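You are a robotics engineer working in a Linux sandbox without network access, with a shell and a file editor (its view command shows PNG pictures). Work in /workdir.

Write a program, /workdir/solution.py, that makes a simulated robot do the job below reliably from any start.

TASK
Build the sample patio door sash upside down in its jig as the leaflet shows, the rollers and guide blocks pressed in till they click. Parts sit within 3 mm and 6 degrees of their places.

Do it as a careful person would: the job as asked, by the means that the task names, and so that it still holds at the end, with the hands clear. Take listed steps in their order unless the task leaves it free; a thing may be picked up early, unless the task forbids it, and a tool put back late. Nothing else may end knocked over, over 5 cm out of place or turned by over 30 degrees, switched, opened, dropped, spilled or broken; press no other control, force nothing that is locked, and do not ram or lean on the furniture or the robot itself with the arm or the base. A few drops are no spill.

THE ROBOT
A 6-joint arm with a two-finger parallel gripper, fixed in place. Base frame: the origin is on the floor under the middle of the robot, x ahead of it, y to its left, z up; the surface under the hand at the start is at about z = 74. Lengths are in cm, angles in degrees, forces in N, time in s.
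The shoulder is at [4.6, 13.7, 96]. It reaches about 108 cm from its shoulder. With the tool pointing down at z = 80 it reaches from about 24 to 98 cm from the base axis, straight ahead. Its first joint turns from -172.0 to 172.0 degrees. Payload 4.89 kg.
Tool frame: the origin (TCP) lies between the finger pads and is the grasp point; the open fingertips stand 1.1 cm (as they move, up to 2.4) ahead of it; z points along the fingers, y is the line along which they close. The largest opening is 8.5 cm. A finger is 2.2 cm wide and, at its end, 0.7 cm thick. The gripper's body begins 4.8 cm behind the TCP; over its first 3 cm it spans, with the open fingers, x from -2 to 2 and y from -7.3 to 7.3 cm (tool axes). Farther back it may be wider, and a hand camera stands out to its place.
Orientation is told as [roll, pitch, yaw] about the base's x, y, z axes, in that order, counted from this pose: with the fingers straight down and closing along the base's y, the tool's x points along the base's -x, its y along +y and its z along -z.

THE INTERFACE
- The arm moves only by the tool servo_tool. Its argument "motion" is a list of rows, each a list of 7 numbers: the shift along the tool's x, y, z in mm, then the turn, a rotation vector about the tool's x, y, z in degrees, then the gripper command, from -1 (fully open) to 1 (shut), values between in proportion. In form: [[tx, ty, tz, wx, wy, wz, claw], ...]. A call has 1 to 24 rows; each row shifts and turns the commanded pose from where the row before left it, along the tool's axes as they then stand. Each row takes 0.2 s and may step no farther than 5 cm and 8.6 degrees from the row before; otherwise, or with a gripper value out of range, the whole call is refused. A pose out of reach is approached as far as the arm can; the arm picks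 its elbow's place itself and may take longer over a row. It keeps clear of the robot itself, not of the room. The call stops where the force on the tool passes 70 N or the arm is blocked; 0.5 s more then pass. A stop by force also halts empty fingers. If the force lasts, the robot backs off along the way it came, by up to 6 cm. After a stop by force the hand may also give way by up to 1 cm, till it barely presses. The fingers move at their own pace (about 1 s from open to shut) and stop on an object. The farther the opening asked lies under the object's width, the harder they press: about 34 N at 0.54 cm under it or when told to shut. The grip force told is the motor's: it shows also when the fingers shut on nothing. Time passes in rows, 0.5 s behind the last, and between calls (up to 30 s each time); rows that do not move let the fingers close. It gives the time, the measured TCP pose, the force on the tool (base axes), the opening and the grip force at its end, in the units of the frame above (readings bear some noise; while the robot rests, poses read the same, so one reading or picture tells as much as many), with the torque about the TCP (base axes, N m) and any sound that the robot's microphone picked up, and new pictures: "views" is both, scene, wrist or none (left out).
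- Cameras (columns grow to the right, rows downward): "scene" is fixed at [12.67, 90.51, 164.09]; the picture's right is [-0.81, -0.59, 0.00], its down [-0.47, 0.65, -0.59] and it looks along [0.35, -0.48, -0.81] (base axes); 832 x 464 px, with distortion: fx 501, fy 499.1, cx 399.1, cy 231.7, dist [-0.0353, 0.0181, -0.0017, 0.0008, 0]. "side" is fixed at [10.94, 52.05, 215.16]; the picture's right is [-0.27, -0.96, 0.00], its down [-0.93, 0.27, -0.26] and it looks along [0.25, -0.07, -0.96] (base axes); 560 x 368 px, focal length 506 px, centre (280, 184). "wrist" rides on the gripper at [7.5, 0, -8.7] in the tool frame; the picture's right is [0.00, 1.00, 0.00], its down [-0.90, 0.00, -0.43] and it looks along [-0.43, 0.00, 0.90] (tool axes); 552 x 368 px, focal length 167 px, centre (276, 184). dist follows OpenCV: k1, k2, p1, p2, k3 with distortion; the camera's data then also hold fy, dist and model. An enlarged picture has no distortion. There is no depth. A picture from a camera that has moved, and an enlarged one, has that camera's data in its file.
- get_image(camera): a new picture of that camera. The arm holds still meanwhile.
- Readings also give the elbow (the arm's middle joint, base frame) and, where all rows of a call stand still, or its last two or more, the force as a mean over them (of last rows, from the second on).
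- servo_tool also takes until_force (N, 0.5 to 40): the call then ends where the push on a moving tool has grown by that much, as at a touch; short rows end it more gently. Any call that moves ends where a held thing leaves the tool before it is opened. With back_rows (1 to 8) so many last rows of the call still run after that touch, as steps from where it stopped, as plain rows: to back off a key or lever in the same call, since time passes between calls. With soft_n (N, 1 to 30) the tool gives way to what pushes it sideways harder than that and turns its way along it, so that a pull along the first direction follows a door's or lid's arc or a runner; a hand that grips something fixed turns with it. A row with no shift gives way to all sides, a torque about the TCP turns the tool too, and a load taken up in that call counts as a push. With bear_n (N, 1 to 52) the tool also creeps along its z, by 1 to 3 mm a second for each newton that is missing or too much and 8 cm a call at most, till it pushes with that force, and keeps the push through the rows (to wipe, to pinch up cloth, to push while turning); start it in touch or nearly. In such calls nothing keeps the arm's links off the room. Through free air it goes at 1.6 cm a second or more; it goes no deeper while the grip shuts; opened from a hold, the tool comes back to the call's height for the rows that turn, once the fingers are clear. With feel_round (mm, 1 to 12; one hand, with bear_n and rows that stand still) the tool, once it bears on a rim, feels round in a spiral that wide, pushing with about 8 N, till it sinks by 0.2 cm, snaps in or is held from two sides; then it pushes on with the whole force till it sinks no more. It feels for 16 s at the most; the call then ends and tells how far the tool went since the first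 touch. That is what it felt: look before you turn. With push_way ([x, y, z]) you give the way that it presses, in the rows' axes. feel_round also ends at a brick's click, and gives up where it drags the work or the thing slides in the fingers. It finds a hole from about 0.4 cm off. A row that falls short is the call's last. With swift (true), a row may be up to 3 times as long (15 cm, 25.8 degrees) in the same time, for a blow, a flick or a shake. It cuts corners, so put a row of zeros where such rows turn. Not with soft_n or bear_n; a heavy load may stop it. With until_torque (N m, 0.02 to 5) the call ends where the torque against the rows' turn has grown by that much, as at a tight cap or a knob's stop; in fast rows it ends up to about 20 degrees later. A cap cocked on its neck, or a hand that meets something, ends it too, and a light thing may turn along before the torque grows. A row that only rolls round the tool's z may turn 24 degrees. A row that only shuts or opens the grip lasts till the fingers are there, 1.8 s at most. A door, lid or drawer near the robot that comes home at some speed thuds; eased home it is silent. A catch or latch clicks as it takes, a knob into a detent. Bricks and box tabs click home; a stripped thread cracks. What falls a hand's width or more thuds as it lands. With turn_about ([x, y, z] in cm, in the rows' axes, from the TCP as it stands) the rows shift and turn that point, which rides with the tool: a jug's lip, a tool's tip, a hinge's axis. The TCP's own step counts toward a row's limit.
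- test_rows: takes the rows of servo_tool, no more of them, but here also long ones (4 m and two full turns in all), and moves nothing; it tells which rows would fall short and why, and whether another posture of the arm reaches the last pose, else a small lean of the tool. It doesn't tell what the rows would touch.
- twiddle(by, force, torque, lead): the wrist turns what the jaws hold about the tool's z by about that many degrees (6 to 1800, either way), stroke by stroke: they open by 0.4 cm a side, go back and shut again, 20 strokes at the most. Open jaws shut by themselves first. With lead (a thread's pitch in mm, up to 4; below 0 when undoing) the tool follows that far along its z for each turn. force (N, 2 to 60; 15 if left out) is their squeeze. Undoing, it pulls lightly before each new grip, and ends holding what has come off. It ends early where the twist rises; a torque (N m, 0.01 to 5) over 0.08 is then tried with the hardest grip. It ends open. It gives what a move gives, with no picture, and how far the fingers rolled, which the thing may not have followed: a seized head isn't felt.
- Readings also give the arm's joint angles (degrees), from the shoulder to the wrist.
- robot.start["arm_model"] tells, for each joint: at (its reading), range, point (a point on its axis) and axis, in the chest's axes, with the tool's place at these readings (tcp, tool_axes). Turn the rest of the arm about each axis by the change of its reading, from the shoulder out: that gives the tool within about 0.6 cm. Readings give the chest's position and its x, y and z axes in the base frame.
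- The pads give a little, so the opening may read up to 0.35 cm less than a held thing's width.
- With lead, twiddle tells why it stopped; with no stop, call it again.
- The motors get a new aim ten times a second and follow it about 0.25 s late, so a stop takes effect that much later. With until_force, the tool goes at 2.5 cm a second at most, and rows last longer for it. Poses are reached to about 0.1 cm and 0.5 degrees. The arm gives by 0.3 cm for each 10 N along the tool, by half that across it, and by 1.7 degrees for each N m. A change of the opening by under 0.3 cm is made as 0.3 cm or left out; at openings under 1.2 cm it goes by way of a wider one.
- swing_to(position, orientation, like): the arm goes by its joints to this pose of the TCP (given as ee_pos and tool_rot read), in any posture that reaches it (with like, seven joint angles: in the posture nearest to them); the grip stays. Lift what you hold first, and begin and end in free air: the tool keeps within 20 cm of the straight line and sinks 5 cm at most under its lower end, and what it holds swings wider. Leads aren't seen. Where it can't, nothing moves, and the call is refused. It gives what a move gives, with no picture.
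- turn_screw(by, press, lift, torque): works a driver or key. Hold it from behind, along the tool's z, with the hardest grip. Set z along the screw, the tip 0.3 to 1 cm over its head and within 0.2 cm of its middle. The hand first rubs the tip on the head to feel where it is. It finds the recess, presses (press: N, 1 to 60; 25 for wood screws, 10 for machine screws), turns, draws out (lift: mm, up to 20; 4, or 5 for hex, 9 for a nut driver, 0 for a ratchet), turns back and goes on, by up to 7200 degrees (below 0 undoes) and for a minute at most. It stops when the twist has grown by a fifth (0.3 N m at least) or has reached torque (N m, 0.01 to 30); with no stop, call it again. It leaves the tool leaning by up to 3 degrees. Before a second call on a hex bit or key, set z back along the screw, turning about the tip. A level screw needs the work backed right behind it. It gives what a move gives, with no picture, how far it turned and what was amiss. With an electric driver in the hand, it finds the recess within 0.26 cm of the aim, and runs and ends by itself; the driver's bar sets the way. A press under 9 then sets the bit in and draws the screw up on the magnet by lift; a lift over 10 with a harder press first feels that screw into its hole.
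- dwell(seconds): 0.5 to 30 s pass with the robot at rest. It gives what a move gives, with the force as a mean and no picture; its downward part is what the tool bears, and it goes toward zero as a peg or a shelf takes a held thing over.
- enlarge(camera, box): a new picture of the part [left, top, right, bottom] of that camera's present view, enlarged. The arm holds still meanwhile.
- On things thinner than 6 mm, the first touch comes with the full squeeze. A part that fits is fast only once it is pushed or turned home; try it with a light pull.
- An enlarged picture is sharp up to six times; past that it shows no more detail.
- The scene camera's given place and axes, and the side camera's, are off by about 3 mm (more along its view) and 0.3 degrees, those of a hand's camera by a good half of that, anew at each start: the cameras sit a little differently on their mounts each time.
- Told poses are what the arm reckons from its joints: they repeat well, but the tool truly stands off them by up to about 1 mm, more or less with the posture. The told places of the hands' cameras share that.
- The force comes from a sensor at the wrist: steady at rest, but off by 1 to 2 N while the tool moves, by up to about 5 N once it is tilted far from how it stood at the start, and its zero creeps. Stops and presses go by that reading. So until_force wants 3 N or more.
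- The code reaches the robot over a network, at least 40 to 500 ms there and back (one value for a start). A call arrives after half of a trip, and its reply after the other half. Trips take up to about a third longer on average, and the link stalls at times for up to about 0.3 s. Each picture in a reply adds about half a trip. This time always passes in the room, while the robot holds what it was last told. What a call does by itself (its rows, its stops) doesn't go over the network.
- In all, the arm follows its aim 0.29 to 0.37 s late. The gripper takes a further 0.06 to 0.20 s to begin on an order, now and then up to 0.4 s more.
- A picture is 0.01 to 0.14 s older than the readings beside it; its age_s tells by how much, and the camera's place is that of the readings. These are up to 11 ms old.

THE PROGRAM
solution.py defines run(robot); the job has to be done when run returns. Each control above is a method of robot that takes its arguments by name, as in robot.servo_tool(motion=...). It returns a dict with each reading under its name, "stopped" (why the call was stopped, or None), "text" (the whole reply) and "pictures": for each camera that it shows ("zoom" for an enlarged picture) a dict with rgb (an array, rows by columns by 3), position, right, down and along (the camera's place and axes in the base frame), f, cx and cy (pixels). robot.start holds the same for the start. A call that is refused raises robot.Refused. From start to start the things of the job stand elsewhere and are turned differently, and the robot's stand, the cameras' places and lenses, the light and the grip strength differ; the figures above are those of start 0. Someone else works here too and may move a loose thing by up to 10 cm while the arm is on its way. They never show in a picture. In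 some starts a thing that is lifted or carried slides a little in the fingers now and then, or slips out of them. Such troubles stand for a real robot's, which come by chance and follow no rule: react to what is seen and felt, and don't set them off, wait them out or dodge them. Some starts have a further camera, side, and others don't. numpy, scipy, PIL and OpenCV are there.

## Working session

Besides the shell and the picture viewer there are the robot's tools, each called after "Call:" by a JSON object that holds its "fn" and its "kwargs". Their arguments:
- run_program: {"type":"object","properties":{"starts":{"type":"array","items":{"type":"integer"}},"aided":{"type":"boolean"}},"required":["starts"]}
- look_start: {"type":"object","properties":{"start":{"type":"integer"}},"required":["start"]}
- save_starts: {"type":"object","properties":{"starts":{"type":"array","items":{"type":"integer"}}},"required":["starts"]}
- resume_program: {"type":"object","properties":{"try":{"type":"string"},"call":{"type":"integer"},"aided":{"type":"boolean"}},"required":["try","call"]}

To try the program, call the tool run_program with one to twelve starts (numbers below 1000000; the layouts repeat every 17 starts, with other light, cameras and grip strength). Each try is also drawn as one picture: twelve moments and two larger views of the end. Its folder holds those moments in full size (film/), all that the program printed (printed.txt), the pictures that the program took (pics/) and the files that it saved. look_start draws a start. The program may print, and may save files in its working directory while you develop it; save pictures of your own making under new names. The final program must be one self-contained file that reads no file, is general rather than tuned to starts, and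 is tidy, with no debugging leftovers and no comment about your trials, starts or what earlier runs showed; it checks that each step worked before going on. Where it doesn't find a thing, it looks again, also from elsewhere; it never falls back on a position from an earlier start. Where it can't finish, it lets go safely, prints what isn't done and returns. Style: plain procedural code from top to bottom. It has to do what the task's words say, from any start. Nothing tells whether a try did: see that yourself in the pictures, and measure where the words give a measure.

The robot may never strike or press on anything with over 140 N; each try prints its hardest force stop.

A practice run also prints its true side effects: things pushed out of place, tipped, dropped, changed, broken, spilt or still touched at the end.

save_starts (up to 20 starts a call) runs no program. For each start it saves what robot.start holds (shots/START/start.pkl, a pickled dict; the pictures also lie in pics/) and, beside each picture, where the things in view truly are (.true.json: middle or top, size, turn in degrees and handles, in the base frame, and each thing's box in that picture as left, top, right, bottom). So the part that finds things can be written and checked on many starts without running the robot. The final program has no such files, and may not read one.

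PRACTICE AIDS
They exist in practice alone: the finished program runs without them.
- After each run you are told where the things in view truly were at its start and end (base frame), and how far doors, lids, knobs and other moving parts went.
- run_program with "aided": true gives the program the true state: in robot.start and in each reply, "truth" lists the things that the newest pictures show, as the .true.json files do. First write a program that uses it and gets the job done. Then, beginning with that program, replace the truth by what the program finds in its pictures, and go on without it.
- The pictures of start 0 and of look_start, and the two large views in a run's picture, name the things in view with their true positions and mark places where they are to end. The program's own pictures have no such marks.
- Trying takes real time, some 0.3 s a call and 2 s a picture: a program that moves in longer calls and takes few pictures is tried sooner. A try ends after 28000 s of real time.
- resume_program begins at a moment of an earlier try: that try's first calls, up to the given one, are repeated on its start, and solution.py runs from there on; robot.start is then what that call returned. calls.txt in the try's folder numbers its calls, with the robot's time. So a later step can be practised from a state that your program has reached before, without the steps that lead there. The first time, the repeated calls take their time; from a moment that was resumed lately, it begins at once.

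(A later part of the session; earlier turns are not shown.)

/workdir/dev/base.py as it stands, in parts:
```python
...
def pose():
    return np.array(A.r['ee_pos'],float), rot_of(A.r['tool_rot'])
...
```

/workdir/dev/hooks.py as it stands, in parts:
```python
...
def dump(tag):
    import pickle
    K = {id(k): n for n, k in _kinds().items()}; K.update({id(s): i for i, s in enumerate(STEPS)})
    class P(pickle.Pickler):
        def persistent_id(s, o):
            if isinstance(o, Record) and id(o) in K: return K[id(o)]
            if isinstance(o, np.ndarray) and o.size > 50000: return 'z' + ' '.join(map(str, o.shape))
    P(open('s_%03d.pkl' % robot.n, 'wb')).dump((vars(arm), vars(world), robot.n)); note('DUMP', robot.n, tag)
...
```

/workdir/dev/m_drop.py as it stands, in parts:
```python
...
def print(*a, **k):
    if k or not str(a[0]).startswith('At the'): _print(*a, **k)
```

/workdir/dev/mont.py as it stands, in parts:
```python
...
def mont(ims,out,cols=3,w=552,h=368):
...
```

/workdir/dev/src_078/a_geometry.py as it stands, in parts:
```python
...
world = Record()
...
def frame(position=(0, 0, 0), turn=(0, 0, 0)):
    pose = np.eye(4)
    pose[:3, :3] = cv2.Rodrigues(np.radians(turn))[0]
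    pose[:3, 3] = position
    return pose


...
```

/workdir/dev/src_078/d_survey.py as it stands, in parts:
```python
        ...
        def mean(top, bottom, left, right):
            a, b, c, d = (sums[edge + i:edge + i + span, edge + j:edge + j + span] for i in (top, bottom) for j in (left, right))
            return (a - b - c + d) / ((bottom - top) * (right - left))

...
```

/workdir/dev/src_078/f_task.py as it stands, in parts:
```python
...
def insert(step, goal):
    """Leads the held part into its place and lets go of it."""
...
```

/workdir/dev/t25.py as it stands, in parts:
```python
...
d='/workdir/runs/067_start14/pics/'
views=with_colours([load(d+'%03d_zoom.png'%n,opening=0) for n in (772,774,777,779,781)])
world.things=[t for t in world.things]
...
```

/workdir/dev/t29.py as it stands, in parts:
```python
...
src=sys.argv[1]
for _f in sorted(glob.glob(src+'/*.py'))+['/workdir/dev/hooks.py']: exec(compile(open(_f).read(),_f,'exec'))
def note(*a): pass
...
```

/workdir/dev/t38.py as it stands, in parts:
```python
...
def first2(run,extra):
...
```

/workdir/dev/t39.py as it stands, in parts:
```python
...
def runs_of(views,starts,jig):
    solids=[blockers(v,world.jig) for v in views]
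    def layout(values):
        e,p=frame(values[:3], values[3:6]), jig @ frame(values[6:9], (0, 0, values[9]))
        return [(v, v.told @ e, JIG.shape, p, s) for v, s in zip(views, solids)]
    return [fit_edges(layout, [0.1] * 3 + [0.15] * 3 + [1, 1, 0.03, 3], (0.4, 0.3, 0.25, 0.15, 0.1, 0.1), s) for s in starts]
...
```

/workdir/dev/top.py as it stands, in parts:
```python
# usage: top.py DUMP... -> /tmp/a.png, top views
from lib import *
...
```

View /workdir/runs/078_start164/film.png

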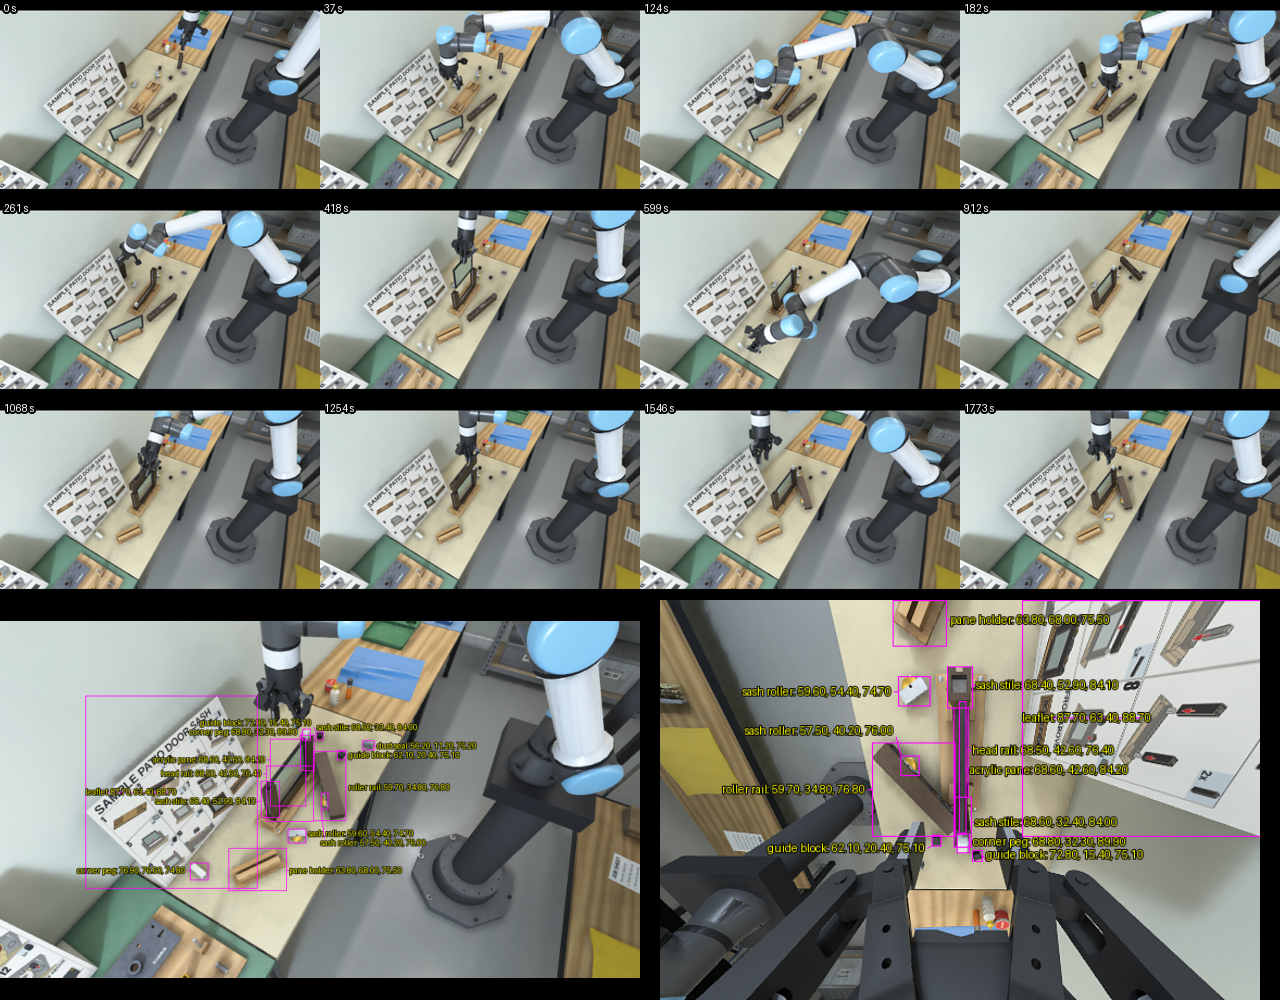

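```bash
cd /workdir/runs/078_start164 && ls; ls pics | wc -l; head -c 6000 calls.txt; cat ../../dev/brief.sh; cat ../../src/a_parts.py
```

```text
calls.txt
film
film.png
pics
printed.txt
solution.py
406
1 4.4 s servo_tool
2 4.7 s enlarge
3 7.5 s servo_tool
4 7.8 s enlarge
5 10.2 s servo_tool
6 10.5 s enlarge
7 13.1 s servo_tool
8 13.4 s enlarge
9 15.8 s servo_tool
10 16.1 s enlarge
11 18.4 s servo_tool
12 18.6 s enlarge
13 20.7 s servo_tool
14 20.9 s enlarge
15 23.1 s servo_tool
16 23.4 s enlarge
17 29.2 s servo_tool
18 29.4 s enlarge
19 33.1 s servo_tool
20 33.3 s enlarge
21 37.0 s servo_tool
22 37.2 s enlarge
23 40.9 s servo_tool
24 41.1 s enlarge
25 73.0 s servo_tool
26 76.3 s servo_tool
27 81.6 s servo_tool
28 83.1 s servo_tool
29 83.4 s enlarge
30 85.0 s servo_tool
31 88.1 s servo_tool
32 89.8 s servo_tool
33 91.1 s servo_tool
34 96.1 s servo_tool
35 101.5 s servo_tool
36 103.0 s servo_tool
37 103.3 s enlarge
38 104.8 s servo_tool
39 106.3 s servo_tool
40 109.6 s servo_tool
41 111.7 s servo_tool
42 113.4 s servo_tool
43 115.7 s servo_tool
44 117.2 s servo_tool
45 117.5 s enlarge
46 120.6 s servo_tool
47 124.4 s servo_tool
48 125.9 s servo_tool
49 126.1 s enlarge
50 127.7 s servo_tool
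51 130.4 s servo_tool
52 132.1 s servo_tool
53 133.4 s servo_tool
54 137.0 s servo_tool
55 138.5 s servo_tool
56 138.7 s enlarge
57 140.1 s servo_tool
58 141.6 s servo_tool
59 144.9 s servo_tool
60 147.6 s servo_tool
61 149.5 s servo_tool
62 151.6 s servo_tool
63 153.2 s servo_tool
64 153.4 s enlarge
65 162.2 s servo_tool
66 165.7 s servo_tool
67 170.1 s servo_tool
68 171.6 s servo_tool
69 171.8 s enlarge
70 173.5 s servo_tool
71 176.2 s servo_tool
72 177.9 s servo_tool
73 179.2 s servo_tool
74 182.4 s servo_tool
75 187.3 s servo_tool
76 188.8 s servo_tool
77 189.0 s enlarge
78 190.4 s servo_tool
79 191.9 s servo_tool
80 195.2 s servo_tool
81 197.9 s servo_tool
82 199.4 s servo_tool
83 201.5 s servo_tool
84 203.0 s servo_tool
85 203.3 s enlarge
86 210.5 s servo_tool
87 214.7 s servo_tool
88 216.2 s servo_tool
89 216.4 s enlarge
90 216.8 s enlarge
91 218.5 s servo_tool
92 222.0 s servo_tool
93 223.7 s servo_tool
94 225.0 s servo_tool
95 227.8 s servo_tool
96 231.9 s servo_tool
97 233.4 s servo_tool
98 233.6 s enlarge
99 234.0 s enlarge
100 235.6 s servo_tool
101 237.1 s servo_tool
102 240.4 s servo_tool
103 242.9 s servo_tool
104 244.8 s servo_tool
105 247.3 s servo_tool
106 248.8 s servo_tool
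107 249.0 s enlarge
108 249.4 s enlarge
109 252.5 s servo_tool
110 257.3 s servo_tool
111 258.8 s servo_tool
112 259.0 s enlarge
113 259.4 s enlarge
114 261.1 s servo_tool
115 264.2 s servo_tool
116 266.1 s servo_tool
117 267.4 s servo_tool
118 269.7 s servo_tool
119 271.6 s servo_tool
120 273.1 s servo_tool
121 275.3 s servo_tool
122 276.8 s servo_tool
123 279.1 s servo_tool
124 280.6 s servo_tool
125 280.9 s enlarge
126 281.2 s enlarge
127 282.7 s servo_tool
128 285.3 s servo_tool
129 286.8 s servo_tool
130 287.0 s enlarge
131 287.4 s enlarge
132 289.1 s servo_tool
133 292.6 s servo_tool
134 294.3 s servo_tool
135 295.6 s servo_tool
136 299.6 s servo_tool
137 303.9 s servo_tool
138 305.4 s servo_tool
139 305.6 s enlarge
140 306.0 s enlarge
141 307.7 s servo_tool
142 309.2 s servo_tool
143 312.5 s servo_tool
144 315.2 s servo_tool
145 317.1 s servo_tool
146 319.6 s servo_tool
147 321.1 s servo_tool
148 321.3 s enlarge
149 321.7 s enlarge
150 323.6 s servo_tool
151 328.8 s servo_tool
152 330.3 s servo_tool
153 330.5 s enlarge
154 332.1 s servo_tool
155 335.2 s servo_tool
156 336.9 s servo_tool
157 338.6 s servo_tool
158 342.8 s servo_tool
159 344.3 s servo_tool
160 344.6 s enlarge
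161 344.9 s enlarge
162 349.2 s servo_tool
163 350.7 s servo_tool
164 353.8 s servo_tool
165 355.3 s servo_tool
166 356.8 s servo_tool
167 357.0 s enlarge
168 357.4 s enlarge
169 364.3 s servo_tool
170 365.8 s servo_tool
171 368.9 s servo_tool
172 370.4 s servo_tool
173 371.9 s servo_tool
174 372.1 s enlarge
175 372.5 s enlarge
176 376.6 s servo_tool
177 378.1 s servo_tool
178 381.2 s servo_tool
179 382.7 s servo_tool
180 384.2 s servo_tool
181 384.5 s enlarge
182 384.8 s enlarge
183 391.5 s servo_tool
184 393.0 s servo_tool
185 395.9 s servo_tool
186 397.4 s servo_tool
187 398.9 s servo_tool
188 399.2 s enlarge
189 399.6 s enlarge
190 403.7 s servo_tool
191 405.2 s servo_tool
192 408.2 s servo_tool
193 409.7 s servo_tool
194 411.2 s servo_tool
195 411.5 s enlarge
196 411.8 s enlarge
197 418.4 s servo_tool
198 419.9 s servo_tool
199 423.0 s servo_tool
200 424.6 s servo_tool
201 426.1 s servo_tool
202 426.3 s enlarge
203 426.7 s enlarge
204 430.9 s servo_tool
205 432.4 s servo_tool
206 435.4 s servo_tool
207 436.9 s servo_tool
208 438.4 s servo_tool
209 438.6 s enlarge
210 439.0 s enlarge
211 445.8 s servo_tool
212 447.3 s servo_tool
213 450.4 s servo_tool
214 451.9 s servo_tool
215 453.4 s servo_tool
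216 453.6 s enlarge
217 454.0 s enlarge
218 458.2 s servo_tool
219 459.7 s servo_tool
220 462.7 s servo_tool
221 464.2 s servo_tool
222 465.7 s servo_tool
223 466.0 s enlarge
224 466.4 s enlarge
225 472.9 s servo_tool
226 474.5 s servo_tool
227 477.8 s servo_tool
228 479.7 s servo_tool
229 479.9 s enlarge
230 490.2 s servo_tool
231 491.7 s servo_tool
232 494.0 s servo_tool
233 495.5 s servo_tool
234 495.8 s enlarge
235 504.9 s servo_tool
236 510.7 s servo_tool
237 513.6 s servo_tool
238 520.1 s servo_tool
239 521.6 s servo_tool
240 521.8 s enlarge
241 523.4 s servo_tool
242 526.1 s servo_tool
243 527.8 s servo_tool
244 529.1 s servo_tool
245 535.2 s servo_tool
246 539.5 s servo_tool
247 541.0 s servo_tool
248 541.3 s enlarge
249 542.6 s servo_tool
250 544.1 s servo_tool
251 547.2 s servo_tool
252 548.7 s servo_tool
253 550.2 s servo_tool
254 550.4 s enlarge
255 552.4 s servo_tool
256 553.9 s servo_tool
257 556.9 s servo_tool
258 558.4 s servo_tool
259 559.9 s servo_tool
260 560.2 s enlarge
261 561.5 s servo_tool
262 563.0 s servo_tool
263 566.0 s servo_tool
264 567.5 s servo_tool
265 569.0 s servo_tool
266 569.2 s enlarge
267 571.3 s servo_tool
268 572.8 s servo_tool
269 576.1 s servo_tool
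270 578.8 s servo_tool
271 580.7 s servo_tool
272 583.0 s servo_tool
273 584.5 s servo_tool
274 584.8 s enlarge
275 588.1 s servo_tool
276 592.1 s servo_t#!/bin/bash
grep -h "STEP\|SLIDE\|TROUBLE\|locate .* [1-6] \[\|bear_n\|survey:\|built" /workdir/runs/$1/o.txt | sed -E "s/, 'until_force.*\]\}/}/; s/ +/ /g" | cut -c1-${W:-175} | head -${N:-40}


# ---------------------------------------------------------------- the things of the job
# A part's frame lies in its middle, with z up as it stands in the jig.

HALF_TURN = [turned(z=0), turned(z=180)]
QUARTER_TURNS = [turned(z=90 * k) for k in range(4)]
FACES_UP = [turned(x=90 * k) for k in range(4)] + [turned(y=90), turned(y=-90)]
CUBE_TURNS = [frame(turn=turn) for turn in Rotation.create_group('O').as_rotvec(degrees=True)]
SOCKET = 9.9
ROLLER_POCKET = 5.5
BOARD = 0.8


def kind_of(name, size, shape, colour, alike, boxes=None, bulk=None, opaque=None):
    """alike are the turns that leave a thing looking the same; bulk is the box that has its colour."""
    half = np.array(size) / 2
    whole = box(*zip(-half, half))
    return Record(name=name, half=half, shape=shape, colour=colour, alike=alike,
                  boxes=np.array(boxes or [whole]), bulk=whole if bulk is None else bulk, opaque=opaque or boxes or [whole])


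def rail_shape(half_height, *openings):
    sockets = [rectangle(0.83, 0.83, x) for x in (-SOCKET, SOCKET)] + [rectangle(8.83, 0.36)]
    grooved = -half_height if openings else half_height
    return join(prism(rectangle(11.5, 1.3), -half_height, half_height),
                *[rim(outline, grooved) for outline in sockets], *[rim(outline, half_height) for outline in openings])


def stile_shape():
    notch = [[1.6, -0.365], [1.1, -0.365], [1.1, 0.365], [1.6, 0.365]]
    shape = join(prism(np.vstack([rectangle(1.6, 1.3), notch]), -6, 6), *[rim(rectangle(0.83, 0.83), z) for z in (-6, 6)])
    shape.solids = prism(rectangle(1.6, 1.3), -6, 6).solids
    return shape


def pane_shape():
    shape = join(prism(rectangle(8.7, 6.7), -0.3, 0.3), *[rim(rectangle(7.9, 5.9), z) for z in (-0.3, 0.3)])
    shape.solids = []
    return moved(shape, turned(x=90))


def roller_shape():
    angles = np.radians(np.arange(0, 360, 15))
    wheel = prism(1.7 * np.c_[np.cos(angles), np.sin(angles)], -0.36, 0.36)
    wheel.edges = wheel.edges[:2 * len(angles)]
    body = loft((-1.85, rectangle(2.36, 0.56)), (-1.63, rectangle(2.51, 0.71)), (0.54, rectangle(2.51, 0.71)))
    return join(body, moved(wheel, frame((0, 0, 0.15), (90, 0, 0))))


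def jig_shape():
    def block(half_x, half_y, x, y):
        return moved(loft((0.8, rectangle(half_x, half_y)), (2.15, rectangle(half_x, half_y)),
                          (2.45, rectangle(half_x - 0.2, half_y - 0.2))), frame((x, y, 0)))
    return join(prism(rectangle(14, 4.45), 0, 0.8), *[block(0.71, 2.7, 12.29 * x, 0) for x in (-1, 1)],
                *[block(2.5, 0.7, 8.835 * x, 2.05 * y) for x in (-1, 1) for y in (-1, 1)])


HEAD_RAIL = kind_of('head rail', (23, 2.6, 3.2), rail_shape(1.6), 'dark', HALF_TURN)
ROLLER_RAIL = kind_of('roller rail', (23, 2.6, 4.4), rail_shape(
    2.2, rectangle(1.83, 0.73), *[rectangle(0.71, 0.71, x) for x in (-SOCKET, SOCKET)],
    *[rectangle(2.53, 0.73, x) for x in (-ROLLER_POCKET, ROLLER_POCKET)]), 'dark', HALF_TURN)
PEG = kind_of('corner peg', (1.6, 1.6, 5), loft(
    (-2.5, rectangle(0.64, 0.64)), (-2.22, rectangle(0.8, 0.8)), (2.22, rectangle(0.8, 0.8)), (2.5, rectangle(0.64, 0.64))),
    'white', QUARTER_TURNS + [turn @ turned(x=180) for turn in QUARTER_TURNS])
STILE = kind_of('stile', (3.2, 2.6, 12), stile_shape(), 'dark', [turned(), turned(x=180)])
PANE = kind_of('pane', (17.4, 0.6, 13.4), pane_shape(), 'dark', HALF_TURN + [turn @ turned(x=180) for turn in HALF_TURN],
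               opaque=[turn @ bar for turn in (turned(), turned(y=180))
                       for bar in (box((-8.7, 8.7), (-0.3, 0.3), (5.9, 6.7)), box((7.9, 8.7), (-0.3, 0.3), (-6.7, 6.7)))])
GLASS = box((-7.9, 7.9), (-0.05, 0.05), (-5.9, 5.9))
ROLLER_BOXES = [box((-2.5, 2.5), (-0.7, 0.7), (-1.85, 0.5)), box((-1.5, 1.5), (-0.42, 0.42), (0.5, 1.85))]
ROLLER = kind_of('roller', (5, 1.4, 3.7), roller_shape(), 'silver', HALF_TURN, ROLLER_BOXES, ROLLER_BOXES[0])
GUIDE = kind_of('guide block', (2.2, 2.2, 2.2), join(
    loft((-1.1, rectangle(0.57, 0.57)), (-0.87, rectangle(0.7, 0.7)), (0.08, rectangle(0.7, 0.7))),
    loft((0.08, rectangle(1.1, 1.1)), (0.87, rectangle(1.1, 1.1)), (1.1, rectangle(0.95, 0.95)))), 'dark', QUARTER_TURNS,
    [box((-1.1, 1.1), (-1.1, 1.1), (0.1, 1.1)), box((-0.68, 0.68), (-0.68, 0.68), (-1.1, 0.1))])
SEAL = kind_of('dust seal', (3.6, 1.4, 2.4), join(prism(rectangle(1.67, 0.58), 0.22, 1.13), loft(
    (-1.2, rectangle(1.66, 0.56)), (-0.98, rectangle(1.8, 0.7)), (0.22, rectangle(1.8, 0.7)))), 'grey', HALF_TURN)
JIG_BOXES = [box((-14, 14), (-4.45, 4.45), (0, 0.8)), box((6.3, 13), (-2.75, 2.75), (0, 2.45)),
             box((-13, -6.3), (-2.75, 2.75), (0, 2.45))]
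JIG = kind_of('jig', (28, 8.9, 0), jig_shape(), 'wood', HALF_TURN, JIG_BOXES, JIG_BOXES[0])
HOLDER_BOXES = [box((-7, 7), (-3, 3), (0, 0.8)), box((-6, 6), (-1.8, 1.8), (0, 3))]
HOLDER = kind_of('pane holder', (14, 6, 0), join(prism(rectangle(7, 3), 0, 0.8), *[
    prism(rectangle(6, 0.7) + [0, y], 0.8, 3) for y in (-1.1, 1.1)]), 'wood', HALF_TURN, HOLDER_BOXES, HOLDER_BOXES[0])
LEAFLET = kind_of('leaflet', (0, 42, 0), moved(prism(rectangle(0.1, 21, 0.1), 0, 30.7), turned(y=16)), 'silver', [turned()],
                  [turned(y=16) @ b for b in (box((0, 0.6), (-21, 21), (0, 30.7)), box((0, 12), (-10, 10), (0, 26)))])
STOCK = [(JIG, 1), (HOLDER, 1), (HEAD_RAIL, 1), (ROLLER_RAIL, 1), (PANE, 1), (STILE, 2),
         (PEG, 4), (ROLLER, 2), (GUIDE, 2), (SEAL, 1)]
```

```bash
cd /workdir/runs/078_start164 && ls pics | grep png | sort -n | sed -n 1,60p | tr '\n' ' '; cat ../../dev/mont.py
```

```text
000_scene.png 000_side.png 000_wrist.png 002_zoom.png 005_zoom.png 007_zoom.png 010_zoom.png 012_zoom.png 015_zoom.png 017_zoom.png 019_zoom.png 023_zoom.png 025_zoom.png 028_zoom.png 030_zoom.png 037_zoom.png 048_zoom.png 058_zoom.png 063_zoom.png 071_zoom.png 081_zoom.png 088_zoom.png 097_zoom.png 106_zoom.png 111_zoom.png 112_zoom.png 121_zoom.png 122_zoom.png 132_zoom.png 133_zoom.png 137_zoom.png 138_zoom.png 152_zoom.png 153_zoom.png 157_zoom.png 158_zoom.png 167_zoom.png 168_zoom.png 177_zoom.png 178_zoom.png 183_zoom.png 190_zoom.png 191_zoom.png 198_zoom.png 199_zoom.png 206_zoom.png 207_zoom.png 213_zoom.png 214_zoom.png 221_zoom.png 222_zoom.png 228_zoom.png 229_zoom.png 236_zoom.png 237_zoom.png 243_zoom.png 244_zoom.png 251_zoom.png 252_zoom.png 258_zoom.png import cv2,numpy as np,sys
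def mont(ims,out,cols=3,w=552,h=368):
    T=[]
    for i in ims:
        if isinstance(i,str): i=cv2.imread(i)
        s=min(w/i.shape[1],h/i.shape[0])
        if abs(s-1)>1e-6: i=cv2.resize(i,None,fx=s,fy=s,interpolation=cv2.INTER_AREA if s<1 else cv2.INTER_CUBIC)
        c=np.zeros((h,w,3),np.uint8); c[:min(h,i.shape[0]),:min(w,i.shape[1])]=i[:h,:w]; T.append(c)
    while len(T)%cols: T.append(T[0]*0)
    cv2.imwrite(out,np.vstack([np.hstack(T[k:k+cols]) for k in range(0,len(T),cols)]))
if __name__=='__main__':
    mont(sys.argv[3:],sys.argv[1],int(sys.argv[2]))
```

```bash
cd /workdir && cat src/e_grasp.py
```

```text
# ---------------------------------------------------------------- choosing a grip

HOPELESS = 16


def handles_of(kind, axis):
    """The blocks of a part that the pads can pinch along one of its axes, and spots on it to aim them at."""
    if kind.half[axis] > 3 or (axis == 2 and kind not in (HEAD_RAIL, ROLLER_RAIL, SEAL)):
        return [], []
    if kind is ROLLER:
        wheel = [box((-1.2, 1.2), (-0.42, 0.42), (0.5, 1.7))] if axis == 1 else []
        return [kind.bulk] + wheel, [(0, 0, z) for z in (-0.7, -0.35, 0, 0.6, 1.2)]
    if kind is GUIDE:
        return [box((-1.1, 1.1), (-1.1, 1.1), (0.1, 0.9)), kind.boxes[1]], [(0, 0, 0.5), (0, 0, -0.7)]
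    if kind is SEAL and axis == 2:
        return [box((-1.7, 1.7), (-0.6, 0.6), (-1.2, 1.13))], [(0, 0, 0)]
    if kind is SEAL:
        return [box((-1.8, 1.8), (-0.7, 0.7), (-1.2, 0)), box((-1.67, 1.67), (-0.57, 0.57), (0, 1))], [(0, 0, -0.6), (0, 0, 0.6)]
    ends = np.array([-1, 1]) * (kind.half[2] - 1)
    if kind is PANE:
        return [kind.bulk], [(x, 0, 0.9 * z) for x in (-6, -3, 0, 3, 6) for z in ends] + [(-7.2, 0, 0), (7.2, 0, 0)]
    if kind in (HEAD_RAIL, ROLLER_RAIL):
        return [kind.bulk], [(x, 0, z) for x in (-3, 0, 3) for z in ends]
    return [kind.bulk], [(0, 0, z) for z in (*ends, *ends / 2, 0)]


def grips_of(kind):
    """The ways to hold a part: tool poses in its frame, with width, middle of the contact and a cost."""
    pad = grid(frame((0, 0, -1.8), (90, 0, 0)), 1.1, 1.8, 0.2).reshape(-1, 3)
    grips = []
    for axis, across in enumerate((turned(z=90), turned(), turned(x=90))):
        blocks, spots = handles_of(kind, axis)
        for spot, angle, depth in itertools.product(spots, range(0, 360, 15), (-0.3, 0, 0.3, 0.6, 0.9, 1.2)):
            tips = frame(spot * (1 - np.eye(3)[axis])) @ across @ turned(y=angle) @ frame((0, 0, depth))
            points = apply(tips, pad)
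            widths = np.max([(np.abs(np.delete(apply(inv(b), points), axis, 1)) < 1).all(1) * 2 * b[axis, axis] for b in blocks], 0)
            touching = points[widths > max(widths.max() - 0.05, 0)]
            area = 0.04 * len(touching)
            tool = tips @ frame((0, 0, -fingertip(widths.max())))
            if area > 0.7 and clearance((tool @ hand_boxes(widths.max())[:4])[None], kind.boxes)[0] > 1:
                grips += [(tool @ turn, widths.max(), touching.mean(0), 2.5 / area + 0.1 * widths.max()) for turn in HALF_TURN]
    tools, widths, contacts, costs = map(np.array, zip(*grips))
    return Record(tools=tools, widths=widths, contacts=contacts, costs=costs, skews=0 * costs)


def standoff(kind, pose, tool, width):
    """The tool drawn back along its fingers till they are clear of a part."""
    rise = (pose[2, 3] + np.abs(pose[2, :3]) @ kind.half + 2.5) - (tool[..., 2, 3] + fingertip(width) * tool[..., 2, 2])
    back = tool.copy()
    back[..., :3, 3] -= tool[..., :3, 2] * np.clip(rise / np.maximum(-tool[..., 2, 2], 0.5), 4, 9)[..., None]
    return back


def rough_grips(thing):
    """Grips that only do to shift a part: near the ends of a rail, or turned about the upright against a smaller part's faces."""
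    grips = thing.kind.grips
    offsets, yaws = np.array([(x, 0) for x in (0, -6.5, 6.5)] if thing.kind.half[0] > 3 else [(0, a) for a in (0, 15, -15, 30, -30, 45)]).T
    changes = [frame((offset, 0, 0), yaw * thing.pose[2, :3]) for offset, yaw in zip(offsets, yaws)]
    tools = np.concatenate([change @ grips.tools for change in changes])
    contacts = np.concatenate([apply(change, grips.contacts) for change in changes])
    skews = np.repeat(np.abs(yaws), len(grips.tools))
    spans = 2 * extent(inv(tools) @ thing.kind.bulk)[:, 1]
    widths = np.where(skews > 0, np.ceil(2 * spans) / 2, np.tile(grips.widths, len(yaws)))
    costs = np.tile(grips.costs, len(yaws)) + 0.15 * skews + np.where(widths < 7.1, 0, np.inf)
    return Record(tools=tools, widths=widths, contacts=contacts, costs=costs, skews=skews)


def grip_costs(kind, grips, pose, rise, play, things):
    """What speaks against each grip on a part at a pose among things: lean, tight room, leverage and a poor view.

    rise is how far the part goes straight up from there, play how much wider the fingers open.
    """
    tools = pose @ grips.tools
    lean = np.degrees(np.arccos(np.clip(-tools[:, 2, 2], -1, 1)))
    sight = unit(pose[:3, 3] - (tools @ NOMINAL_MOUNT)[:, :3, 3])
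    costs = (lean / 30) ** 1.5 + 1.2 * (1 + sight[:, 2]) + 0.6 * norm((grips.contacts @ pose[:3, :3].T)[:, :2], axis=1)
    tips = tools[:, 2, 3] + fingertip(grips.widths) * tools[:, 2, 2] - 1.1 * np.abs(tools[:, 2, 0])
    costs[(lean > 93) | (tips < world.top + 0.1) | np.isinf(grips.costs)] = np.inf
    tight = np.concatenate([t.pose @ t.kind.boxes for t in things if t.built or t.kind is HOLDER])
    loose = np.concatenate([world.keep_out] + [t.pose @ t.kind.boxes for t in things if not (t.built or t.kind is HOLDER)])
    back = standoff(kind, pose, tools, grips.widths)
    middle = tools.copy()
    middle[:, :3, 3] = (tools + back)[:, :3, 3] / 2
    widths, which = np.unique(grips.widths, return_inverse=True)
    gaps = np.full((2, len(tools)), 1.5)
    for poses, extra in ((tools, 0), (tools, play), (middle, play), (back, play), (frame((0, 0, rise)) @ tools, 0)):
        left = np.nonzero(np.isfinite(costs))[0]
        if not len(left):
            break
        joints, reached = joints_for(poses[left])
        costs[left] += np.where(reached, 0.02 * np.maximum(35 - joints[:, 2], 0), np.inf)
        joints, left = joints[reached], left[reached]
        boxes = arm_boxes(joints, np.array([hand_boxes(min(w + extra, FULL_OPENING)) for w in widths])[which[left]])
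        gaps[:, left] = np.minimum(gaps[:, left], [np.minimum(clearance(boxes, tight, 1.5), off_bench(boxes)),
                                                   clearance(boxes, loose, 1.5)])
        costs[(gaps[0] < 0.13) | (gaps[1] < 0.2)] = np.inf
    return costs + 3 * np.maximum(0.4 - gaps[0], 0) + 2 * (1.5 - gaps[1]) ** 2


def lift_of(thing):
    return 3.0 if thing.kind is PANE else 1.5


def sash_before(kind):
    """The parts of the sash as they will stand when the last part of a kind is fetched."""
    count = max(index for index, step in enumerate(STEPS) if step.kind is kind)
    return [Record(kind=step.kind, pose=world.jig.pose @ step.place, built=True) for step in STEPS[:count]]


def cost_later(kind, pose):
    """What it will cost to take a part at a pose beside the grown sash."""
    things = [t for t in world.things if t.kind in (JIG, HOLDER, LEAFLET)] + sash_before(kind)
    return min((kind.grips.costs + grip_costs(kind, kind.grips, pose, 1.5, 1.6, things)).min(), HOPELESS)


def free_spots(thing, way):
    """Three roomy spots on the bench within easy reach, for a part that rests in a way."""
    spots = np.array([frame(p) for p in grid(world.bench, BENCH_DEPTH / 2 - 8, BENCH_WIDTH / 2 - 10, 2).reshape(-1, 3)])
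    length = (np.abs(way[:2, :3]) @ thing.kind.half).max()
    probes = [turned(z=yaw) @ box((-length, length), (-0.1, 0.1), (0, 12)) for yaw in range(0, 180, 30)]
    probes = probes if length > 3 else [box((-0.1, 0.1), (-0.1, 0.1), (0, 12))]
    room = np.max([clearance(spots[:, None] @ probe, obstacles(thing), 13) for probe in probes], 0)
    worth = room - 0.2 * np.maximum(np.abs(norm(spots[:, :2, 3] - arm.shoulder[:2], axis=1) - 58) - 8, 0)
    worth -= 0.05 * norm(spots[:, :2, 3] - thing.pose[:2, 3], axis=1) + 10 * (room < 3.6)
    chosen = []
    for _ in range(3):
        chosen.append(spots[worth.argmax()])
        worth[norm(spots[:, :3, 3] - chosen[-1][:3, 3], axis=1) < 14] = -np.inf
    return chosen


def resting_places(thing, ways=None):
    """Poses in which a part can be put down to be taken again: on the bench, or for the pane in its holder.

    A guide block cannot be brought from its head to its side in one grip, so it may be set on an edge from which it tips over.
    """
    kind, around, places = thing.kind, obstacles(thing), []
    if kind is PANE:
        return [Record(pose=standing(kind, turned(y=90 * k), raised(t.pose, BOARD) @ turn), rise=4, cost=3 + k % 2, final=False)
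                for t in world.things if t.kind is HOLDER for k in range(4) for turn in HALF_TURN]
    if ways is None:
        ways = FACES_UP + [turned(x=105)] if kind is GUIDE and thing.pose[2, 2] < -0.5 else FACES_UP
    for spot, way, yaw in [(spot, way, yaw) for way in ways for spot in free_spots(thing, way) for yaw in range(0, 360, 30)]:
        passed = np.linspace(thing.pose[:3, 3], spot[:3, 3], 12)
        detour = 0.03 * norm(passed[0] - passed[-1]) + 0.5 * (norm(passed - world.jig.pose[:3, 3], axis=1) < 12).sum()
        pose = standing(kind, way, spot @ turned(z=yaw))
        half = np.abs(way[:3, :3]) @ kind.half
        steady = half[:2].min() / half[2] > 0.1 and not on_wheel(kind, pose)
        on_bench = (np.abs(apply(inv(world.bench), pose[:3, 3])) + extent(inv(world.bench) @ pose @ kind.boxes[0]))[0] < BENCH_DEPTH / 2
        if steady and on_bench and clearance((pose @ kind.boxes)[None], around)[0] > 2:
            places.append(Record(pose=pose, rise=1.5, cost=2.5 + detour + 0.4 * half[2] / half[:2].min(), final=False))
    return places


def taking_costs(thing, grips):
    """The cost of taking a part with each grip, and how much wider than the part the fingers then open."""
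    wide, narrow = (grip_costs(thing.kind, grips, thing.pose, lift_of(thing), play, others(thing)) + 2 * (2 - play) for play in (2, 1))
    tools = thing.pose @ grips.tools
    costs = grips.costs + np.minimum(wide, narrow) + 0.002 * np.abs(joints_for(tools)[0] - joints_for(arm.aim)[0]).max(1)
    for failed in world.failed_grips:
        change = np.abs(inv(failed) @ tools)
        costs += 4 * ((change[:, :3, 3].max(1) < 1.5) & (change[:, 1, 1] > 0.9) & (change[:, 2, 2] > 0.9))
    return costs, np.where(wide <= narrow, 2.0, 1.0)


def plans_from(thing, grips, plays, goals, table):
    """The cheapest grips for each goal, from a table of costs."""
    plans = []
    for goal, costs in zip(goals, table):
        for k in np.argsort(costs)[:6]:
            if np.isfinite(costs[k]):
                swing = np.ptp(joints_for(np.array([thing.pose, goal.pose]) @ grips.tools[k])[0], axis=0).max()
                plans.append(Record(thing=thing, goal=goal, cost=costs[k] + 0.006 * swing, tool=grips.tools[k], width=grips.widths[k],
                                    contact=grips.contacts[k], skew=grips.skews[k], play=plays[k], slide=None))
    return plans


def direct_plans(thing, goals):
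    """Ways to bring a part to one of its goals with one grip."""
    kind, grips = thing.kind, thing.kind.grips
    taking, plays = taking_costs(thing, grips)
    table = [taking + grip_costs(kind, grips, goal.pose, goal.rise, 1.2, others(thing)) + goal.cost for goal in goals]
    return plans_from(thing, grips, plays, goals, table)


def regrip_plans(thing, goals):
    """Ways to bring a part to a resting place from which a few more grips lead to one of its goals."""
    kind, grips = thing.kind, thing.kind.grips
    taking, plays = taking_costs(thing, grips)
    rests = resting_places(thing)
    if not rests or np.isinf(taking).all():
        return []
    onward = np.min([grip_costs(kind, grips, goal.pose, goal.rise, 1.2, others(thing)) + goal.cost for goal in goals], 0)
    resting = np.array([grip_costs(kind, grips, rest.pose, rest.rise, 1.6, others(thing)) for rest in rests])
    for _ in range(3):
        via = resting + ((resting + grips.costs + onward).min(1) + [rest.cost for rest in rests])[:, None]
        onward = np.minimum(onward, via.min(0))
    return plans_from(thing, grips, plays, rests, taking + via)


def shifting_plans(thing, way):
    """Ways to bring a part to a roomier spot, where it is set down in a way."""
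    grips = rough_grips(thing)
    taking, plays = taking_costs(thing, grips)
    best = np.argsort(taking)[:60]
    grips = Record(**{name: values[best] for name, values in vars(grips).items()})
    rests = resting_places(thing, [way])
    rests = [rest for rest in rests if apart(rest.pose, thing.pose)[0] > 5 and np.isfinite(taking[best[0]])]
    table = [taking[best] + grip_costs(thing.kind, grips, rest.pose, rest.rise, 1.6, others(thing))
             + rest.cost + cost_later(thing.kind, rest.pose) for rest in rests]
    return plans_from(thing, grips, plays[best], rests, table)


def first_with_a_way(plans):
    """The cheapest plan for which the arm has a clear way to the part, and with it to the goal."""
    for plan in sorted(plans, key=lambda plan: plan.cost)[:24]:
        thing, goal = plan.thing, plan.goal
        opened = hand_boxes(min(plan.width + plan.play, FULL_OPENING))
        loaded = np.concatenate([hand_boxes(plan.width), inv(plan.tool) @ thing.kind.boxes])
        lifted, arrived = raised(thing.pose, lift_of(thing)) @ plan.tool, raised(goal.pose, goal.rise) @ plan.tool
        if (route(arm.aim, standoff(thing.kind, thing.pose, thing.pose @ plan.tool, plan.width), opened, obstacles())
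                and route(lifted, arrived, loaded, obstacles(thing))):
            return plan
    return None


# ---------------------------------------------------------------- sliding a part that cannot be taken

def fingers_on(spot, turns):
    """Poses of the shut hand, turned in some ways from pointing down, with the lowest part of its fingertips on a spot."""
    tools = np.array(turns) @ POINTING_DOWN
    for tool in tools:
        corners = np.c_[rectangle(1.1, 0.7), np.zeros(4)] @ tool[:3, :3].T
        touching = corners[corners[:, 2] < corners[:, 2].min() + 0.04].mean(0)
        tool[:3, 3] = spot - fingertip(0) * tool[:3, 2] - touching * [0.7, 0.7, 1]
    return tools


def bearing_spot(thing):
    """Where to bear on a lying part: on the middle of its top, or toward the low edge of a pane that is propped up."""
    face = max((thing.pose @ thing.kind.boxes[0] @ turn for turn in FACES_UP), key=lambda face: unit(face[:3, 2])[2])
    slope = face[2, :2] * (thing.kind is PANE)
    return apply(face, (*-0.5 * slope / max(*np.abs(slope), 1), 1))


def slides_of(thing):
    """Shifts along the bench, past the other things, that leave a part better placed; the best come first.

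    A pane that lies flat can only be taken where it stands out over the bench's edge.
    """
    kind, start, around = thing.kind, settled(thing.kind, thing.pose), obstacles(thing)
    depth, spot_depth = apply(inv(world.bench), [start[:3, 3], bearing_spot(thing)])[:, 0] + BENCH_DEPTH / 2
    shifts = [length * turned(z=yaw)[:3, 0] for yaw in range(0, 360, 20) for length in (4, 6, 8, 11, 15, 19)]
    shifts = [shift for shift in shifts if min(depth, spot_depth) + shift[0] > (2 if kind is PANE else 7)]
    if kind is PANE and (apart(start, thing.pose) < (0.6, 4)).all():
        shifts += [(2.3 - depth, side, 0) for side in range(-20, 21, 2)]

    def drawback(shift, gap):
        pose = frame(shift) @ start
        taking = (kind.grips.costs + grip_costs(kind, kind.grips, pose, lift_of(thing), 2, others(thing))).min()
        return min(taking, HOPELESS) + 0.15 * (shift @ world.bench[:3, 0]) - 0.5 * gap

    body = frame((0, 0, 0.1)) @ start @ kind.boxes * [1, 10 if kind is PANE else 1, 1, 1]
    slides, now = [], drawback(np.zeros(3), clearance(body[None], around)[0])
    for shift in np.array(shifts) @ world.bench[:3, :3].T:
        passed = np.array([frame(part) @ body for part in np.linspace(0, shift, 16)])
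        gaps = np.array([clearance(passed, obstacle[None]) for obstacle in around])
        if gaps[:, -1].min() > 0.5 and (gaps > np.minimum(gaps[:, :1], 0.5) - 0.1).all():
            slides.append((drawback(shift, gaps[:, -1].min()), shift))
    return [shift for cost, shift in sorted(slides, key=lambda slide: slide[0] + 0.15 * norm(slide[1])) if cost < now - 1]


def sliding_plan(thing):
    """The best way to slide a part under the shut fingertips, or None. The hand may lean where it has no room upright."""
    start, spot, around = settled(thing.kind, thing.pose), bearing_spot(thing), obstacles(thing)
    if start[2, 3] > world.top + 3 or strayed(thing.pose):
        return None
    leans = [turned()] + [lean for angle in (15, -15, 30, -30, 45, -45) for lean in (turned(x=angle), turned(y=angle))]
    tools = fingers_on(spot, [turned(z=yaw) @ lean for lean in leans for yaw in range(0, 360, 15)])
    sinking = max(spot[2] - bearing_spot(part_of(thing.kind, start))[2], 0)
    shifts = slides_of(thing)
    for margin, shift in itertools.product((1.5, 0.25), shifts[:30]):
        left = tools
        for step in [(0, 0, 3), *np.linspace(0, shift, 10), *np.linspace(shift / 3, shift, 7) - [0, 0, sinking], shift + [0, 0, 3]]:
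            joints, reached = joints_for(frame(step) @ left)
            boxes = arm_boxes(joints, hand_boxes(0))
            left = left[reached & (clearance(boxes, around) > margin) & (off_bench(boxes) > 0.2)]
        for tool in sorted(left, key=lambda tool: tool[2, 2] + 1e-5 * apart(tool, arm.aim)[1])[:3]:
            if route(arm.aim, raised(tool, 3), hand_boxes(0), obstacles()):
                return Record(thing=thing, tool=tool, slide=shift)
    return None
```

```bash
cd /workdir/runs/078_start164/pics && python3 - <<'EOF'
import sys; sys.path.insert(0,'/workdir/dev')
from mont import mont
import cv2, numpy as np
names=[111,112,137,138,152,153,157,158,167,168,177,178]
ims=[]
for n in names:
    i=cv2.imread('%03d_zoom.png'%n); i=(255*(i/255.)**0.55).astype('u1'); cv2.putText(i,str(n),(5,25),0,0.9,(0,0,255),2); ims.append(i)
print(ims[0].shape)
mont(ims,'/tmp/a.png',4,450,300)
EOF
```

```text
(368, 552, 3)
```

View /tmp/a.png

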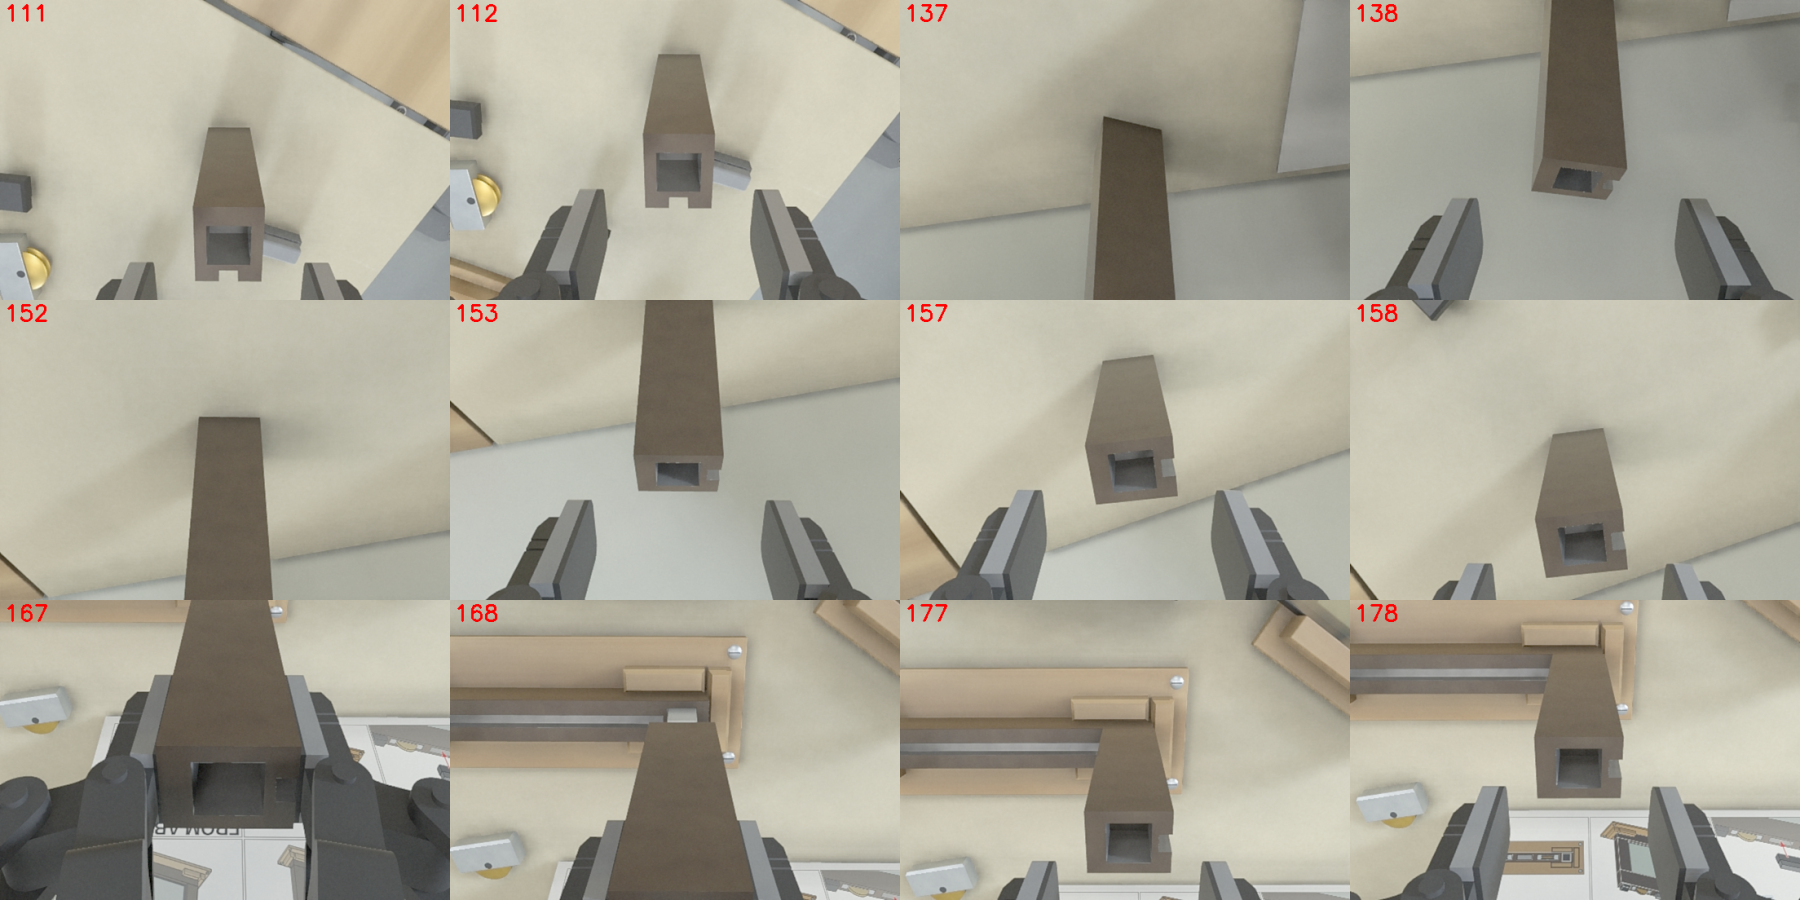

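```bash
cd /workdir/dev && cat > t41.py <<'EOF'
# cache calibrations
from t39 import *
for run in sys.argv[1:]:
    out='/workdir/runs/%s/cal.pkl'%run
    if os.path.exists(out): continue
    try: views,J=first2(run,np.eye(4))
    except Exception as e: print(run,e); continue
    V=views+J; j0=world.jig.pose.copy(); R=(inv(j0)@V[0].told)[:2,:2]; s=(-.3,0,.3)
    b,f=max(runs_of(V,[np.r_[x,y,0,0,0,0,R@[x,y],0,0] for x in s for y in (-.5,-.25,0,.25,.5)],j0),key=lambda t:t[1].mean())
    pickle.dump(dict(mount=frame(b[:3],b[3:6]),jig=j0@frame(b[6:9],(0,0,b[9])),bench=world.bench),open(out,'wb')); print(run,'%.2f'%f.mean(),end='; ',flush=True)
EOF
R=$(ls ../runs | grep -E "^0(68|77|78)_"); (timeout 560 python3 t41.py $(echo "$R" | head -18) > /tmp/c1.txt 2>&1 &); timeout 560 python3 t41.py $(echo "$R" | tail -18); sleep 10; cat /tmp/c1.txt
```

```text
077_start147 0.74; 077_start148 0.66; 077_start149 0.80; 077_start150 0.81; 077_start151 0.78; 077_start152 0.73; 078_start153 0.77; 078_start154 0.70; 078_start155 0.74; 078_start156 0.70; 078_start157 0.75; 078_start158 0.77; 078_start159 0.79; 078_start160 0.79; 078_start161 0.73; 078_start162 0.76; 078_start163 0.80; 078_start164 0.75; 068_start129 0.70; 068_start130 0.75; 068_start131 0.75; 068_start132 0.70; 068_start133 0.73; 068_start134 0.70; 068_start135 0.66; 068_start136 0.78; 068_start137 0.66; 068_start138 0.73; 068_start139 0.77; 068_start140 0.76; 077_start141 0.77; 077_start142 0.65; 077_start143 0.72; 077_start144 0.68; 077_start145 0.77; 077_start146 0.70; 
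```

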